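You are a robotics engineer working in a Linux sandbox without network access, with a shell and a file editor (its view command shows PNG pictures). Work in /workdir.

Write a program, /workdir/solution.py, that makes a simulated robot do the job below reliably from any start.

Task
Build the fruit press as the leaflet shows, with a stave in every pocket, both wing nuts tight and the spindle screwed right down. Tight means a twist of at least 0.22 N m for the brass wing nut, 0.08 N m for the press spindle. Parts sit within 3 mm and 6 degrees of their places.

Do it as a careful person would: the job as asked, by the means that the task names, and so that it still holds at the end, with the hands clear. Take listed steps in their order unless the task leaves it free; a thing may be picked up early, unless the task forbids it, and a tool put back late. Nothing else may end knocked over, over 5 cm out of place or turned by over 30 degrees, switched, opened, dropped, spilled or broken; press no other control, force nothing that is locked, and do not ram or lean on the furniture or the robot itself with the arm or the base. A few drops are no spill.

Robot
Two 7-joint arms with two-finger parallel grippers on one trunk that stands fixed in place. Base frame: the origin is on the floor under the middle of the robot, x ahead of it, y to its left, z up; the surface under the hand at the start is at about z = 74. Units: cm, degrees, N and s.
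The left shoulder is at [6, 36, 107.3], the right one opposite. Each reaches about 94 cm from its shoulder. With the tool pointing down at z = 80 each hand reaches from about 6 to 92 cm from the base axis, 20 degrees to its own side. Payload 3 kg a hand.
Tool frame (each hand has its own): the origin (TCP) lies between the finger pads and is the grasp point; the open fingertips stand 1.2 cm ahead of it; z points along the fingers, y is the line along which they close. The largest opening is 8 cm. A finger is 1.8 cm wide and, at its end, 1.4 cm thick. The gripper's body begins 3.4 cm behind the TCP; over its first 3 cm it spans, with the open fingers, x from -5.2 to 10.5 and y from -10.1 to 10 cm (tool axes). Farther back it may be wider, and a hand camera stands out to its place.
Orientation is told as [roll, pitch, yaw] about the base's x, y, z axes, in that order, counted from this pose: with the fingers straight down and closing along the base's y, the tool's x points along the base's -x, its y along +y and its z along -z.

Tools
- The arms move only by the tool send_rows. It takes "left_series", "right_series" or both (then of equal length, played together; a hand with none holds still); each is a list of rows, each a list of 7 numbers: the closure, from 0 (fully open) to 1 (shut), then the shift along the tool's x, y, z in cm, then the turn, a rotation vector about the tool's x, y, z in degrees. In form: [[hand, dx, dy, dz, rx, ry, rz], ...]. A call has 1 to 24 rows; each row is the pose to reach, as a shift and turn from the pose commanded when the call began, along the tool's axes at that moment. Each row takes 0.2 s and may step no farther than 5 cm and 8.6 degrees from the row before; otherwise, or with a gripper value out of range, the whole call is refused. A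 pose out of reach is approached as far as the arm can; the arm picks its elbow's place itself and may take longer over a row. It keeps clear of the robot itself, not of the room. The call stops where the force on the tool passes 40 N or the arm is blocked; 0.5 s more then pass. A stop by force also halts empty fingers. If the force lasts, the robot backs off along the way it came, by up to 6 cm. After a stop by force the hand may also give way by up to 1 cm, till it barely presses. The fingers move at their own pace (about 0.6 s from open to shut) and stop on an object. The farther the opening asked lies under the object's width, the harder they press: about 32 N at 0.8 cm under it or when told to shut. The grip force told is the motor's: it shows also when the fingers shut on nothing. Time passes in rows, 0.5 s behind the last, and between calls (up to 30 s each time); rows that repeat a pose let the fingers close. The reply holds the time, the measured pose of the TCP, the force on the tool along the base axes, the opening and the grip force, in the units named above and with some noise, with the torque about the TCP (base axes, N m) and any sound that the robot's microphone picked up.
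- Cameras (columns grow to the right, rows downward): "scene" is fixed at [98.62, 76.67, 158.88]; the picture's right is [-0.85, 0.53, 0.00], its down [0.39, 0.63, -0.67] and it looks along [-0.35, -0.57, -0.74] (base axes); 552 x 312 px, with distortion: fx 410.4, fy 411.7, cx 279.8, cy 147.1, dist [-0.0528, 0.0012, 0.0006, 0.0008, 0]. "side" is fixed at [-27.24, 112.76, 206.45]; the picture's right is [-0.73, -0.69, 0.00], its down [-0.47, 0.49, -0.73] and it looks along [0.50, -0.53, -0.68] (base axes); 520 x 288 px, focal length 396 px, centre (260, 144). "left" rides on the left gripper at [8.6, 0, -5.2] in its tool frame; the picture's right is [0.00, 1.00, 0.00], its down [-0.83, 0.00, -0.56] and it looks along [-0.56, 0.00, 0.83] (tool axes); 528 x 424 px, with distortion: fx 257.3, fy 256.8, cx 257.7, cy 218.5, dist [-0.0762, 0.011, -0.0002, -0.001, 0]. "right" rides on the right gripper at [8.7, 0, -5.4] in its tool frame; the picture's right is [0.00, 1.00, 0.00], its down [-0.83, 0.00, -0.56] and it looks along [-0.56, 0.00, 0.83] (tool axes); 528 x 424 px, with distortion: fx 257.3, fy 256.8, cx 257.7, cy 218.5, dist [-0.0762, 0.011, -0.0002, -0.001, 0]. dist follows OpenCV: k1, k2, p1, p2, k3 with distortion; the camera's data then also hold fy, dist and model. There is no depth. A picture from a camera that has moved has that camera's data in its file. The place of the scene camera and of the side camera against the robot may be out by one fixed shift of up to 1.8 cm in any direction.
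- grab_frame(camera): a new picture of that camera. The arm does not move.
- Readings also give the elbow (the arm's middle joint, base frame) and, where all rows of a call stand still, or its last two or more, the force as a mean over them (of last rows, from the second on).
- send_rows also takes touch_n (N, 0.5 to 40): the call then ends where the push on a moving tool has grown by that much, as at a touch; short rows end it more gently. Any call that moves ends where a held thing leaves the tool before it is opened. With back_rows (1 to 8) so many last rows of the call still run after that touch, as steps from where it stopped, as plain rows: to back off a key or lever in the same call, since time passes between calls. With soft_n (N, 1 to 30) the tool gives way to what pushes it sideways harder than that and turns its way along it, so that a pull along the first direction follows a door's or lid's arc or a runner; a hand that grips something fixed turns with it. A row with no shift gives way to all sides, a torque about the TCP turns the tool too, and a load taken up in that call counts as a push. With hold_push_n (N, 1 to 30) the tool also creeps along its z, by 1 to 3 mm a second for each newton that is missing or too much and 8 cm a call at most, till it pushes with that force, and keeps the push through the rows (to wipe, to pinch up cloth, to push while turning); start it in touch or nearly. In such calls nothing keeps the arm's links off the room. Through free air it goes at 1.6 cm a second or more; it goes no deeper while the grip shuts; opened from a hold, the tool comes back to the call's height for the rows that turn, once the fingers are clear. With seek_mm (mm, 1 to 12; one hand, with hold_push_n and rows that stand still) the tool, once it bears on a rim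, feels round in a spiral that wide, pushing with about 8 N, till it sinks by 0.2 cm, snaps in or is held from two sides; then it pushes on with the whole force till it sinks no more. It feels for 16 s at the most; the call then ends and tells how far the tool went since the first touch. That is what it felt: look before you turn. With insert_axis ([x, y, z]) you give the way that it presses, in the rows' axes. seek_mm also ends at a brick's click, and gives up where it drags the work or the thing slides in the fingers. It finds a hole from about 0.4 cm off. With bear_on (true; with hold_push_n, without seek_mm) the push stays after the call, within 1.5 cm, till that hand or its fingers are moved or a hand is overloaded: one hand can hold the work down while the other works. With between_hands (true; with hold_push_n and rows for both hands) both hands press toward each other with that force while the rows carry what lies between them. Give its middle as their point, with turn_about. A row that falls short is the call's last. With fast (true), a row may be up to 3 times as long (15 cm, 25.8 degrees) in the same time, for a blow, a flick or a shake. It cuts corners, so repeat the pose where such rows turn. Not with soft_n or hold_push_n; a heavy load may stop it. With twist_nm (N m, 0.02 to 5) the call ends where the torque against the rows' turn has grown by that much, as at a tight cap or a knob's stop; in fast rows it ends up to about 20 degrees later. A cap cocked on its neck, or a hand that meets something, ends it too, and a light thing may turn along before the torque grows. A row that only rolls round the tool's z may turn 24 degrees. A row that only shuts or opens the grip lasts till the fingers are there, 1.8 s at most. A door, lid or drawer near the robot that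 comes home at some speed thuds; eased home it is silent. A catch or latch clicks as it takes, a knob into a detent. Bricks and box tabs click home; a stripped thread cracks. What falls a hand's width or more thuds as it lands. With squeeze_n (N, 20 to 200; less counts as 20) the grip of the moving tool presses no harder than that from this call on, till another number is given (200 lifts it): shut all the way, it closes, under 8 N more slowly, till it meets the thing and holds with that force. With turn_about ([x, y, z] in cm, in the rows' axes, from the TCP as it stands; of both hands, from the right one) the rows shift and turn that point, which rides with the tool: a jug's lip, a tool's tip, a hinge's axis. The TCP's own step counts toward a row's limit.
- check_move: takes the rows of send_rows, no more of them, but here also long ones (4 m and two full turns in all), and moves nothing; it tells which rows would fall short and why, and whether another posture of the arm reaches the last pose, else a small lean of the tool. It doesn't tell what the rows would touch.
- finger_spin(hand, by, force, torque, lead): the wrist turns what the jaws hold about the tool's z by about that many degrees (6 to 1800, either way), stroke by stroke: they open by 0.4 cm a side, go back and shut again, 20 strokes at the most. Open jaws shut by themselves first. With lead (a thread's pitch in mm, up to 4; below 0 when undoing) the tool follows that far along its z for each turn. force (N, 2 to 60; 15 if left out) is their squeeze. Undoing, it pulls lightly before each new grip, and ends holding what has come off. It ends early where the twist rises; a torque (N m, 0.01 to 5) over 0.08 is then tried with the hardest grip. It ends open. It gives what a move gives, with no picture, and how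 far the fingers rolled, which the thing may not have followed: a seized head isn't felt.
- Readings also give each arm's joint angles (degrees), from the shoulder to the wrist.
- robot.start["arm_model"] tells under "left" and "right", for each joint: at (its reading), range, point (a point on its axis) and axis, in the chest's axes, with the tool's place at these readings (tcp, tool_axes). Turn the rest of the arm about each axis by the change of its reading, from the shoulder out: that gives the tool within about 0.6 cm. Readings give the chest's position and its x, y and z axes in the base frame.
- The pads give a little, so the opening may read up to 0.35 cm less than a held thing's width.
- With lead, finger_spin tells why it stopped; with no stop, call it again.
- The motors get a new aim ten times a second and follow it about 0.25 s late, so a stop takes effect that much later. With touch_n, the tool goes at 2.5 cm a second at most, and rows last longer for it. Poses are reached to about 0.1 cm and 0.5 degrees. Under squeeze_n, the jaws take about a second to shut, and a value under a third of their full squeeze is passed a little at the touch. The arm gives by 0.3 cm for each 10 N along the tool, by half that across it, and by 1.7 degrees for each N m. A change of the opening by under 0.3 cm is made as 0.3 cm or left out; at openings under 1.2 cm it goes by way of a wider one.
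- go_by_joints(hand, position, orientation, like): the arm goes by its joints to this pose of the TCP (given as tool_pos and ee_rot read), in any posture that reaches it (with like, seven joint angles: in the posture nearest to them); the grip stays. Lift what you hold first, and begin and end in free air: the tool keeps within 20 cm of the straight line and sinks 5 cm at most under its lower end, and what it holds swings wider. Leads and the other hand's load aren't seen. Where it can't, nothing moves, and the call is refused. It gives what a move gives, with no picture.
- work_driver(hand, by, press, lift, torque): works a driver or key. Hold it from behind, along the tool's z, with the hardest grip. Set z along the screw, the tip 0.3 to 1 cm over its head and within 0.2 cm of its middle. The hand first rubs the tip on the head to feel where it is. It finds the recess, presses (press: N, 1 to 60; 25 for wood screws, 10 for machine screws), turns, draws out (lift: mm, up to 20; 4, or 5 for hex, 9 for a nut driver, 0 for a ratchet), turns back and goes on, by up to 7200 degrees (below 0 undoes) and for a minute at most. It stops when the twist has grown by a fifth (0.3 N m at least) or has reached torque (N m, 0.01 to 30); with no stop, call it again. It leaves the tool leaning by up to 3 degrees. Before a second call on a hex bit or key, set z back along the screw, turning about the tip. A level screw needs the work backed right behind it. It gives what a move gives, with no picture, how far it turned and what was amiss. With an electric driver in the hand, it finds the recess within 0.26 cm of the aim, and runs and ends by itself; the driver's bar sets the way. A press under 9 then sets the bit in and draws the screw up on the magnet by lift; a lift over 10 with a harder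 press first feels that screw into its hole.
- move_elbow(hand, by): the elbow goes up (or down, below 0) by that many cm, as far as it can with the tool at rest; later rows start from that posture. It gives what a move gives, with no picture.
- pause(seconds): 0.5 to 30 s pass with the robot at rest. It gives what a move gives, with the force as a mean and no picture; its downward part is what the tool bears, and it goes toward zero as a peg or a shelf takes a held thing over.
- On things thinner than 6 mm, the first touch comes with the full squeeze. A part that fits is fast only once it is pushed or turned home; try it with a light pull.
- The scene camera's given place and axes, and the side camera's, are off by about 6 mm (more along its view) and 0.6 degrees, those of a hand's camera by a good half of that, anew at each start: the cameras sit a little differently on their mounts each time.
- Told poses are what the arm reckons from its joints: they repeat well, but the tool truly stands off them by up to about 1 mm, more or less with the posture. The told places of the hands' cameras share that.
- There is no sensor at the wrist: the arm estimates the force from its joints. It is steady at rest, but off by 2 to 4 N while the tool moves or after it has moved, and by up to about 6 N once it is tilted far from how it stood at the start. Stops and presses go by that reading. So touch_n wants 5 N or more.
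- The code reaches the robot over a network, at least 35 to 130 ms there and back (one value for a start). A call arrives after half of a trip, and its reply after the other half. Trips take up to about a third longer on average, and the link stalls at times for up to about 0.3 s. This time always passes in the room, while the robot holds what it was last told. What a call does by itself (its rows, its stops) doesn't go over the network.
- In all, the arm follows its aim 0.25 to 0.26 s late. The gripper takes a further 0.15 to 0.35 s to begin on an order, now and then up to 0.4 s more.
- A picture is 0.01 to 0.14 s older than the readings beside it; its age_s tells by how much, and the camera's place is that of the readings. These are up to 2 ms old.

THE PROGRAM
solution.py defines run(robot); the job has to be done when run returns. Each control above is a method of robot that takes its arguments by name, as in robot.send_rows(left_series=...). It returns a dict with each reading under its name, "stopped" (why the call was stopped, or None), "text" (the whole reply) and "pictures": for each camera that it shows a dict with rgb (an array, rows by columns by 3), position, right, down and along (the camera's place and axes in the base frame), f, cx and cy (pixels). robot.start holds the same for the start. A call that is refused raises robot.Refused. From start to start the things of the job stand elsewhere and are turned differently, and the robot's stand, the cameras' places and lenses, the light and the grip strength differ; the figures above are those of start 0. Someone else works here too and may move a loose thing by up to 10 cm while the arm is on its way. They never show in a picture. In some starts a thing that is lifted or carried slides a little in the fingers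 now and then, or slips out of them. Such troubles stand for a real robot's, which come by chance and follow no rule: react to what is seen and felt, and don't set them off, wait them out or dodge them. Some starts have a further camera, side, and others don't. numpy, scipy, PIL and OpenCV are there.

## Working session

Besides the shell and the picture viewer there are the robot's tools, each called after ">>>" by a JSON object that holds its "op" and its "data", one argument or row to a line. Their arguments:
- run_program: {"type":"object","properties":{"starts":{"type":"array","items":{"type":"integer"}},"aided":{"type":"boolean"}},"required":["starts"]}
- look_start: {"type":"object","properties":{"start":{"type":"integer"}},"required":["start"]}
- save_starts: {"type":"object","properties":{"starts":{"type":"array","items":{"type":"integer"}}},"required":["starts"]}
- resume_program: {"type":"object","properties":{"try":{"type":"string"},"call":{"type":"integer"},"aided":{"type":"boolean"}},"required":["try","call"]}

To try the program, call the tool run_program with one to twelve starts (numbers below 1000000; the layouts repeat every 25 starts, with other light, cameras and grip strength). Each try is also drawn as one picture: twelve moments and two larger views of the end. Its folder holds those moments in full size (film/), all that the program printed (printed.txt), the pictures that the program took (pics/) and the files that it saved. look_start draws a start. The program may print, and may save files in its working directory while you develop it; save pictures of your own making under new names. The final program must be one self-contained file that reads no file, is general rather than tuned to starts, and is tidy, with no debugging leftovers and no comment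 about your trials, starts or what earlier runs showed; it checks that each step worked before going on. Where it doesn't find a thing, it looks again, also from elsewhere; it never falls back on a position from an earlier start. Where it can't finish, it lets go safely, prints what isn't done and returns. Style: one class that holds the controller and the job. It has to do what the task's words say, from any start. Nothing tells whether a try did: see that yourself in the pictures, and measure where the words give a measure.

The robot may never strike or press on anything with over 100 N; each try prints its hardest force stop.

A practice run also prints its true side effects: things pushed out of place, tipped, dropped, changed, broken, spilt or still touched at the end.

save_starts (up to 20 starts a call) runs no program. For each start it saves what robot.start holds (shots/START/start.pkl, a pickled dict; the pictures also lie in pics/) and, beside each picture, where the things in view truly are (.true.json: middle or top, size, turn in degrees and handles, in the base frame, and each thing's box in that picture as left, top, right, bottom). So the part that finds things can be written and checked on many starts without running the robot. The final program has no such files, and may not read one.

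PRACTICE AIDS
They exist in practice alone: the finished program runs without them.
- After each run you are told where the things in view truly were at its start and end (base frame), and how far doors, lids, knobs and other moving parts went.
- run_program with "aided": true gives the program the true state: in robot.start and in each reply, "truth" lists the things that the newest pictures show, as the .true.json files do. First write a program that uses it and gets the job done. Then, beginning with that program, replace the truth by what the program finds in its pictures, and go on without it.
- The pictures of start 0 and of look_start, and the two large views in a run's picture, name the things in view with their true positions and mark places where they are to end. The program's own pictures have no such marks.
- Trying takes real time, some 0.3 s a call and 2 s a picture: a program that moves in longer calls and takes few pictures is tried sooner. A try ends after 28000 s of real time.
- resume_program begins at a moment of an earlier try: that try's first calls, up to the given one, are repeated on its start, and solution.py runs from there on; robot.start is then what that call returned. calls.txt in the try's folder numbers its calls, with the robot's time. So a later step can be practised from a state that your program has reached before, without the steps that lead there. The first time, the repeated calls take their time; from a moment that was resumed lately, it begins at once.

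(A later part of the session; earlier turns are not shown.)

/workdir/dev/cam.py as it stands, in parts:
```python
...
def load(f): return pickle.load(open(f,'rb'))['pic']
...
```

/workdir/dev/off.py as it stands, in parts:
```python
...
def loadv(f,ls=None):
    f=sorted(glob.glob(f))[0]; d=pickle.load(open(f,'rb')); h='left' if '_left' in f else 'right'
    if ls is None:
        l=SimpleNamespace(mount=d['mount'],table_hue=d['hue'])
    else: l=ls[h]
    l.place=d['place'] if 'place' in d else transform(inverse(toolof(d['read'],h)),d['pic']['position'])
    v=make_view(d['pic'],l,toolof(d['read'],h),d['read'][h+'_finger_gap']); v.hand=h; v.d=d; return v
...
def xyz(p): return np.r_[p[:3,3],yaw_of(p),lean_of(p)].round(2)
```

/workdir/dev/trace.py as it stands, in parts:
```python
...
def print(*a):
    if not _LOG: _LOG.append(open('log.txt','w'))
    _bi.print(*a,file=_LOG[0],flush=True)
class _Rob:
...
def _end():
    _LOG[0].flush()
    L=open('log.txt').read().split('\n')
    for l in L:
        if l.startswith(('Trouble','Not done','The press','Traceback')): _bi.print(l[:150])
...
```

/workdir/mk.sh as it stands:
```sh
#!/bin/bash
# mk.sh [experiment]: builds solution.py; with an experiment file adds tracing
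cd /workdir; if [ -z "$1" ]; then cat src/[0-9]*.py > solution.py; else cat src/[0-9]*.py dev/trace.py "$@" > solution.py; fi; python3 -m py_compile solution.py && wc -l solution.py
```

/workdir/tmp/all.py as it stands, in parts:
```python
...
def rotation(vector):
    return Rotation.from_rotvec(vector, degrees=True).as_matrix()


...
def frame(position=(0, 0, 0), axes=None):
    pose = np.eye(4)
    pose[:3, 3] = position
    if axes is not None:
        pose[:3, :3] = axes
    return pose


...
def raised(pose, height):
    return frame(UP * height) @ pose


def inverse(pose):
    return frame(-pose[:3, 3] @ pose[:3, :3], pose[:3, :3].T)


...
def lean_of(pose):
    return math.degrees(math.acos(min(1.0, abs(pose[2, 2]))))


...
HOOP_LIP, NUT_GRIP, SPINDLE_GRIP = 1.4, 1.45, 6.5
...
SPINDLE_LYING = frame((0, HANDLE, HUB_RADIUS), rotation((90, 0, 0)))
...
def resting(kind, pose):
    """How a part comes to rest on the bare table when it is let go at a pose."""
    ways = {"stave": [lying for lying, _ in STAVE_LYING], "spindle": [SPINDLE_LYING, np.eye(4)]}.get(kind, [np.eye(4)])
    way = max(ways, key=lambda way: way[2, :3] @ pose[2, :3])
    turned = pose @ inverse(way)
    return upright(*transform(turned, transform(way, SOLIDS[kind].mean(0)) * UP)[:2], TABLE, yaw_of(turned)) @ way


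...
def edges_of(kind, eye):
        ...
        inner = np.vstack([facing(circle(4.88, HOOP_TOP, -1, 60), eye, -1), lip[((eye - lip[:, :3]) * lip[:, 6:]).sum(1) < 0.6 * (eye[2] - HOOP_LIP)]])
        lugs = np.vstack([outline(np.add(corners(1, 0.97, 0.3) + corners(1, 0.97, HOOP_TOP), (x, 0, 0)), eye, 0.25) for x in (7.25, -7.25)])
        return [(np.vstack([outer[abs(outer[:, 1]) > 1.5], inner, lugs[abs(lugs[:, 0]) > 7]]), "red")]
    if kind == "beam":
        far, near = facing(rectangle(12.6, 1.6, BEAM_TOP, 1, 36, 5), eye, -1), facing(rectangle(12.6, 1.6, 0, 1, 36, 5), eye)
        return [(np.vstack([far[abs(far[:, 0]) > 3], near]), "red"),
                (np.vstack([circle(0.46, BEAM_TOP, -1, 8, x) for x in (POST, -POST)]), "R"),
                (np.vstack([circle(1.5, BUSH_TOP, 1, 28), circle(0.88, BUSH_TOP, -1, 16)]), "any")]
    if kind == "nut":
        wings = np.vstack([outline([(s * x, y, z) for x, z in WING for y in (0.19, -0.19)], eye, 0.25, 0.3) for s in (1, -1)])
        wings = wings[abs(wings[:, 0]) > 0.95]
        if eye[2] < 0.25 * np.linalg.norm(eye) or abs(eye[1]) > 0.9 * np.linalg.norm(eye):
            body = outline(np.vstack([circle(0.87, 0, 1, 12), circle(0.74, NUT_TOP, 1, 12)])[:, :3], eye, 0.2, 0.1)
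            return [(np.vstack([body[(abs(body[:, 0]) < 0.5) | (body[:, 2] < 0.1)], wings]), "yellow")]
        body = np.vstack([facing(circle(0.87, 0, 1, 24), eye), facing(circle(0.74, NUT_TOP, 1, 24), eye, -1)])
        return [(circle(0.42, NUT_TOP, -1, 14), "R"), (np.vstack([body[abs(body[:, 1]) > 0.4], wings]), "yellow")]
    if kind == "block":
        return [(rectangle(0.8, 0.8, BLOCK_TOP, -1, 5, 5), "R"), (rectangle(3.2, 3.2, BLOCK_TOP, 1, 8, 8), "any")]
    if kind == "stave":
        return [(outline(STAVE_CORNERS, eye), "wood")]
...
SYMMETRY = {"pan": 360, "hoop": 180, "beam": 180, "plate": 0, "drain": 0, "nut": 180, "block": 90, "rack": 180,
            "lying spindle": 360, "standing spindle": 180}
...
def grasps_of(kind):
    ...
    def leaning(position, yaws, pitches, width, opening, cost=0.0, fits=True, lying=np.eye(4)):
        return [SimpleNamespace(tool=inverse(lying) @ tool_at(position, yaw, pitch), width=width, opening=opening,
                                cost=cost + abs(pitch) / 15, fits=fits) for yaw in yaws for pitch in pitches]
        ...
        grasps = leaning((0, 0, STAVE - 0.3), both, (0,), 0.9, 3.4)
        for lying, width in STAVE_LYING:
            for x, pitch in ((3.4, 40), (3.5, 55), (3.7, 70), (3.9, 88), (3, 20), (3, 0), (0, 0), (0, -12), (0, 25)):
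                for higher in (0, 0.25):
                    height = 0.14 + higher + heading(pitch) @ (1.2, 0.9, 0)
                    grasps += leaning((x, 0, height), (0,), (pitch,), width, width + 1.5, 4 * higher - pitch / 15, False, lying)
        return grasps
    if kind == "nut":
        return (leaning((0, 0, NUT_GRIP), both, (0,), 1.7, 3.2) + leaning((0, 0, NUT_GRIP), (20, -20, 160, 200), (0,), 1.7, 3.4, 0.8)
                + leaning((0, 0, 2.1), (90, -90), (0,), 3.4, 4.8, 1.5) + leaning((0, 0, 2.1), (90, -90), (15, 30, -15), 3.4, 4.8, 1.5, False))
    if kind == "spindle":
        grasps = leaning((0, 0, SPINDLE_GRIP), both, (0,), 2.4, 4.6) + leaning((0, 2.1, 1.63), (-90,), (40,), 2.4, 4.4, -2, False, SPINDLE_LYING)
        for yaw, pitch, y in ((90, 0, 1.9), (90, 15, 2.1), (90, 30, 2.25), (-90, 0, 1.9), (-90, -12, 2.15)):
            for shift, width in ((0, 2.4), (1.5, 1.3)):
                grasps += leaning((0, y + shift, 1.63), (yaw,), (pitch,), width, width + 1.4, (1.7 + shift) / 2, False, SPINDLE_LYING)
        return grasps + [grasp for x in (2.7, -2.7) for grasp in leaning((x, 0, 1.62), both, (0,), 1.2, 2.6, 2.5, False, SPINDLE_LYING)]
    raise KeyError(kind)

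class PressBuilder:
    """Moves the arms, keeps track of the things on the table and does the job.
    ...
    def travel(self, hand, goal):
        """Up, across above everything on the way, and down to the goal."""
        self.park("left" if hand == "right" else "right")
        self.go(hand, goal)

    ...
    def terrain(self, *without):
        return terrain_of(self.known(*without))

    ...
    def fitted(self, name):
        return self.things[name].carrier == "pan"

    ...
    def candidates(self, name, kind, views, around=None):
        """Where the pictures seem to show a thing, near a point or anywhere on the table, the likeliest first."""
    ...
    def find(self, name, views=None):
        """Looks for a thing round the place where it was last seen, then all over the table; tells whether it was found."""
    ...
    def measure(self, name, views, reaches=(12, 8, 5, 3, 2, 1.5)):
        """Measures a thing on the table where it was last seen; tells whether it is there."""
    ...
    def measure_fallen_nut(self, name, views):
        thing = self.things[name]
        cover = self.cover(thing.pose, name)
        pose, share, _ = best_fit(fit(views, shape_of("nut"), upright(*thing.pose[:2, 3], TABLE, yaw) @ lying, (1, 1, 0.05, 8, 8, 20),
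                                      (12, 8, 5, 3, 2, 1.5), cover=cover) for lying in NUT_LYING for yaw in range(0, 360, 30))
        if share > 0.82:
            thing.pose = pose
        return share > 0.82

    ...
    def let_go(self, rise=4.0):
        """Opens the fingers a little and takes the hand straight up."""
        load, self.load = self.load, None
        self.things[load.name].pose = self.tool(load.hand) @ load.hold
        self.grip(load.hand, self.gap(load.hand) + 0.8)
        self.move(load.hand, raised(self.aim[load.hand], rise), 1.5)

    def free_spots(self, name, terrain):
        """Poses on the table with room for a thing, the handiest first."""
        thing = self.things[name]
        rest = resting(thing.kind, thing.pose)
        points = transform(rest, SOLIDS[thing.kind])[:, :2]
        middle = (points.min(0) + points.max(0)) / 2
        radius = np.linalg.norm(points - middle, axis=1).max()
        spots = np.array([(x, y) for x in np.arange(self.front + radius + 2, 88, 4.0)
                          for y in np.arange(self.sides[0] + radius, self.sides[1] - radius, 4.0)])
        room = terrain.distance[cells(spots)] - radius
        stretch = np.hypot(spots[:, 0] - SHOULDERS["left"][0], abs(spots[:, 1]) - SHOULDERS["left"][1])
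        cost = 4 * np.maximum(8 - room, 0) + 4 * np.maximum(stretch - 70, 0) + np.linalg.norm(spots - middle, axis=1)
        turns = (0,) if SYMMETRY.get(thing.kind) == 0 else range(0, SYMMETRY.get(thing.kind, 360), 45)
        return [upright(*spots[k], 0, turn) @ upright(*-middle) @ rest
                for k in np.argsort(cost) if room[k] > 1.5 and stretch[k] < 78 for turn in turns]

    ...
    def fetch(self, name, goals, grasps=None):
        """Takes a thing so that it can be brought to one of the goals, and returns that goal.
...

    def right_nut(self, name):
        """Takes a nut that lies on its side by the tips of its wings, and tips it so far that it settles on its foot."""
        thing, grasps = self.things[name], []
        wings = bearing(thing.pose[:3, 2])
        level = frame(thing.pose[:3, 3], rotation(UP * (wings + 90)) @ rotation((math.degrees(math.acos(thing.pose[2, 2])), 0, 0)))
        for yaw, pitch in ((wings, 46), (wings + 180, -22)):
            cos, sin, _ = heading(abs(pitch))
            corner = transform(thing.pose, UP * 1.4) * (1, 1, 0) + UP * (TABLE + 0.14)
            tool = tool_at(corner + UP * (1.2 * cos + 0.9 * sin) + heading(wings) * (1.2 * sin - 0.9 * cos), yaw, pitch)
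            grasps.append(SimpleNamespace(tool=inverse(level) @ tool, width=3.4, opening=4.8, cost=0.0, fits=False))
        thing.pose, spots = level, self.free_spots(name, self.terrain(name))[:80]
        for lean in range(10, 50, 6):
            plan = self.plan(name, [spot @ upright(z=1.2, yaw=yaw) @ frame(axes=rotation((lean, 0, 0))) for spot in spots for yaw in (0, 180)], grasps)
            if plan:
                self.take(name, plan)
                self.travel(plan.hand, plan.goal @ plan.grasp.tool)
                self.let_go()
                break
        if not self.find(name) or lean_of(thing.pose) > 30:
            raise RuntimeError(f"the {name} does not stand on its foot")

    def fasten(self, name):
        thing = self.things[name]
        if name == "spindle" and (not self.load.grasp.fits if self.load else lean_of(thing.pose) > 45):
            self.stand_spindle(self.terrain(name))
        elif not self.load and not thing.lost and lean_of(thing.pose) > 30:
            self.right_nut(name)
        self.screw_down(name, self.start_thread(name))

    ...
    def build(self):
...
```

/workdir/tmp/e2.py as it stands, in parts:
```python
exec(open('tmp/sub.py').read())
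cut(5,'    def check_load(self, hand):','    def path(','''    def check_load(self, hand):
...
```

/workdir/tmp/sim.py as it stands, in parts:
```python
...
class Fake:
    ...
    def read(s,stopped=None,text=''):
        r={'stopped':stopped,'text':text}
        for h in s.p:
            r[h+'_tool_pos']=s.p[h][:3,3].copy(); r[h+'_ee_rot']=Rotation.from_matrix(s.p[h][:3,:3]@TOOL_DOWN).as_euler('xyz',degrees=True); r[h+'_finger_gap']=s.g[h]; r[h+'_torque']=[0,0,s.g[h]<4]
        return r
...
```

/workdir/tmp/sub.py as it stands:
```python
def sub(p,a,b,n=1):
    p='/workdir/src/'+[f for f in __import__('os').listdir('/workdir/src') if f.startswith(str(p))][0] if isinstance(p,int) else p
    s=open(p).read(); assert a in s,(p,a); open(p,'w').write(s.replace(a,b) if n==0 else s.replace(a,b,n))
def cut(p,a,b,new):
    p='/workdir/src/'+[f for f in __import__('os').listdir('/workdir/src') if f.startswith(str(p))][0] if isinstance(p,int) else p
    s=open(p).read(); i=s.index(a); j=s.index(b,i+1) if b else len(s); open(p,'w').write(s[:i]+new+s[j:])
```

```bash
cd /workdir && cat > tmp/e.py <<'EOF'
exec(open('tmp/sub.py').read())
sub(2,'''"spindle": [SPINDLE_LYING, np.eye(4)]}.get(kind, [np.eye(4)])''','''"spindle": [SPINDLE_LYING, np.eye(4)], "nut": NUT_LYING + [np.eye(4)]}.get(kind, [np.eye(4)])''')
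sub(6,'''        if share > 0.82:
            thing.pose = pose
''','''        if share > 0.82:
            thing.pose = resting("nut", pose)
''')
sub(4,'''    if kind == "nut":
        return (leaning(''','''    if kind == "nut":
        fallen = [grasp for yaw, pitch, y, z in ((-90, 46, -0.6, 1.63), (-90, 20, -0.2, 1.58), (-90, 0, -0.4, 1.35), (90, 0, -0.4, 1.35), (90, -26, -0.2, 1.62))
                  for lying in NUT_LYING for higher in (0, 0.3) for grasp in leaning((0, y, z + higher), (yaw,), (pitch,), 3.4, 4.8, 3 + 4 * higher, False, lying)]
        return (fallen + leaning(''')
sub(4,'''        return (fallen + leaning((0, 0, NUT_GRIP), both''','''        return (leaning((0, 0, NUT_GRIP), both''')
sub(4,'''(15, 30, -15), 3.4, 4.8, 1.5, False))''','''(15, 30, -15), 3.4, 4.8, 1.5, False) + fallen)''')
sub(7,'''        turns = (0,) if SYMMETRY.get(thing.kind) == 0 else range(0, SYMMETRY.get(thing.kind, 360), 45)
''','''        turns = range(0, 360 if lean_of(rest) > 30 else max(1, SYMMETRY.get(thing.kind, 360)), 45)
''')
cut(8,"    def right_nut(","    def fasten(",'''    def right_nut(self, name):
        """Takes a nut that lies on its side by the tips of its wings, and tips it so far that it settles on its foot."""
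        goals = [raised(spot @ frame(axes=rotation((-78, 0, 0))), 0.4) for spot in self.free_spots(name, self.terrain(name))[:80]]
        goal = self.fetch(name, goals)
        self.travel(self.load.hand, goal @ inverse(self.load.hold))
        self.let_go()
        if not self.find(name) or lean_of(self.things[name].pose) > 30:
            raise RuntimeError(f"the {name} does not stand on its foot")

''')
EOF
python3 tmp/e.py; cat > tmp/t18.py <<'EOF'
exec(open('dev/off.py').read())
for r,a,name in (('035_start15',77,'first nut'),('035_start16',73,'second nut'),('035_start19',78,'first nut')):
    V=[loadv(f'runs/{r}/v{k:03d}*') for k in range(a,a+4)]; d=V[0].d
    b=PressBuilder.__new__(PressBuilder); b.things=d['things']; b.load=None; b.front=d['front']; th=b.things[name]; th.lost=False; around=th.pose[:3,3].copy()
    for pose in b.candidates(name,'nut',V[:2],around):
        th.pose=pose
        if b.measure(name,V[:1]) and lean_of(th.pose)>30: break
    t0=time.time(); print(r,xyz(th.pose),b.measure(name,V[1:2]),xyz(th.pose)); b.sides=(-65,60)
    def take(n,p): print('   take',p.hand,f'{p.cost:.1f}',xyz(th.pose@p.grasp.tool),'goal',xyz(p.goal),xyz(p.goal@p.grasp.tool)); b.load=SimpleNamespace(name=n,hand=p.hand,hold=inverse(p.grasp.tool),grasp=p.grasp)
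    def sd(g): th.pose=g; b.load=None
    b.take=take; b.set_down=sd; b.travel=lambda *a:0; b.let_go=lambda:0; b.find=lambda n:False
    try: b.right_nut(name)
    except RuntimeError as e: print('  ',e,f'{time.time()-t0:.0f}s')
EOF
python3 tmp/t18.py
```

```text
035_start15 [ 55.34 -34.87  75.21 -71.57  58.  ] True [ 55.25 -34.75  75.21 -72.21  58.  ]
   take right 6.4 [  56.25  -34.43   75.62 -162.21   26.  ] goal [ 52.62 -34.16  75.61 -27.21  44.  ] [ 52.71 -34.    76.72  62.79  52.  ]
   the first nut does not stand on its foot 0s
035_start16 [ 54.11 -41.59  74.92  62.97  83.  ] True [ 54.06 -41.2   74.92  69.98  83.  ]
   take right 4.6 [ 53.17 -40.87  75.85 -20.02  25.  ] goal [  52.39  -41.94   74.92 -200.02   83.  ] [ 52.06 -42.83  75.85  69.98  25.  ]
   take right 4.8 [ 51.98 -43.06  75.62  69.98  26.  ] goal [ 57.04 -50.57  75.32 -65.02  19.  ] [ 57.44 -50.39  76.63  24.98  52.  ]
   the second nut does not stand on its foot 1s
035_start19 [ 74.95 -24.3   74.92 -59.08  83.  ] True [ 74.93 -24.2   74.92 -62.55  83.  ]
   take right 6.0 [ 76.17 -23.56  75.65  27.45   0.  ] goal [ 73.1  -31.46  74.92  72.45  83.  ] [  71.77  -31.04   75.65 -197.55    0.  ]
   take right 4.9 [ 71.97 -31.1   75.62 -17.55  26.  ] goal [ 64.28 -33.9   75.32 -17.55  19.  ] [ 64.41 -33.48  76.63  72.45  52.  ]
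   the first nut does not stand on its foot 1s
```

```bash
cd /workdir && cat > dev/x7.py <<'EOF'
def run(robot):
    b=PressBuilder(_Rob(robot)); rg=np.random.default_rng(int(robot.start['pictures']['left']['rgb'].sum())%100000)
    todo={f'stave {k}':int(rg.integers(8,14)) for k in rg.choice(12,2,replace=False)+1}
    for n in rg.choice(['drain','hoop','plate','beam','first nut','second nut','spindle'],2,replace=False): todo[str(n)]=int(rg.integers(10,14) if 'nut' in n else rg.integers(7,12))
    stroke=[int(rg.integers(2,45))]
    print('PLAN',todo,stroke); _bi.print('PLAN',todo,stroke); tk=PressBuilder.take; rl=PressBuilder.roll
    def take(s,n,p):
        if n in todo and not s.fitted(n) and (n!='spindle' or p.grasp.fits or rg.random()<.5): s.robot.drop=todo.pop(n)
        return tk(s,n,p)
    def roll(s,h,a,*x,**k):
        r=rl(s,h,a,*x,**k)
        if 'twist_nm' in k:
            stroke[0]-=1
            if stroke[0]==0: s.reading=dict(s.reading,text='force on the tool')
        return r
    PressBuilder.take=take; PressBuilder.roll=roll
    try: b.build()
    except Exception: print(_tb.format_exc())
    _end()
EOF
for i in 18 20 5; do timeout 250 python3 tmp/sim.py $i 2>&1 | tail -1; done; ./mk.sh dev/x7.py
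```

```text
18 16s c342 pan l/6 [-4.  0.] 0 pan None/2 [0. 0.] 0 spindl:r0/1.6 >(56,-61) spindl:r40/0.7 drain:l12/2.9 hoop:r0/2.6 plate:l12/1.5 >(75,52) plate:l0/1.8 beam:r22/2.3 first :r0/1.4 second:r0/2.5 spindl:r0/0.1 | ['The press is built.'] []
20 18s c366 pan l/7 [-2. -2.] 60 pan None/0 [0. 0.] 0 second:r0/0.6 >(73,-29) spindl:r40/2.4 drain:l26/7.7 >(80,26) drain:l0/1.9 hoop:r0/2.2 plate:l22/3.0 >(80,30) plate:l0/1.8 beam:r0/0.1 first :r0/1.5 second:r0/2.7 spindl:r0/0.2 | ['The press is built.'] []
5 10s c322 pan None/2 [0. 0.] 0 spindl:r0/0.9 >(40,-41) spindl:r40/0.7 drain:l0/1.8 hoop:l0/2.9 plate:l0/1.9 beam:r0/1.1 first :l0/1.9 second:r0/1.9 spindl:r0/0.9 | ['The press is built.'] []
1798 solution.py
```

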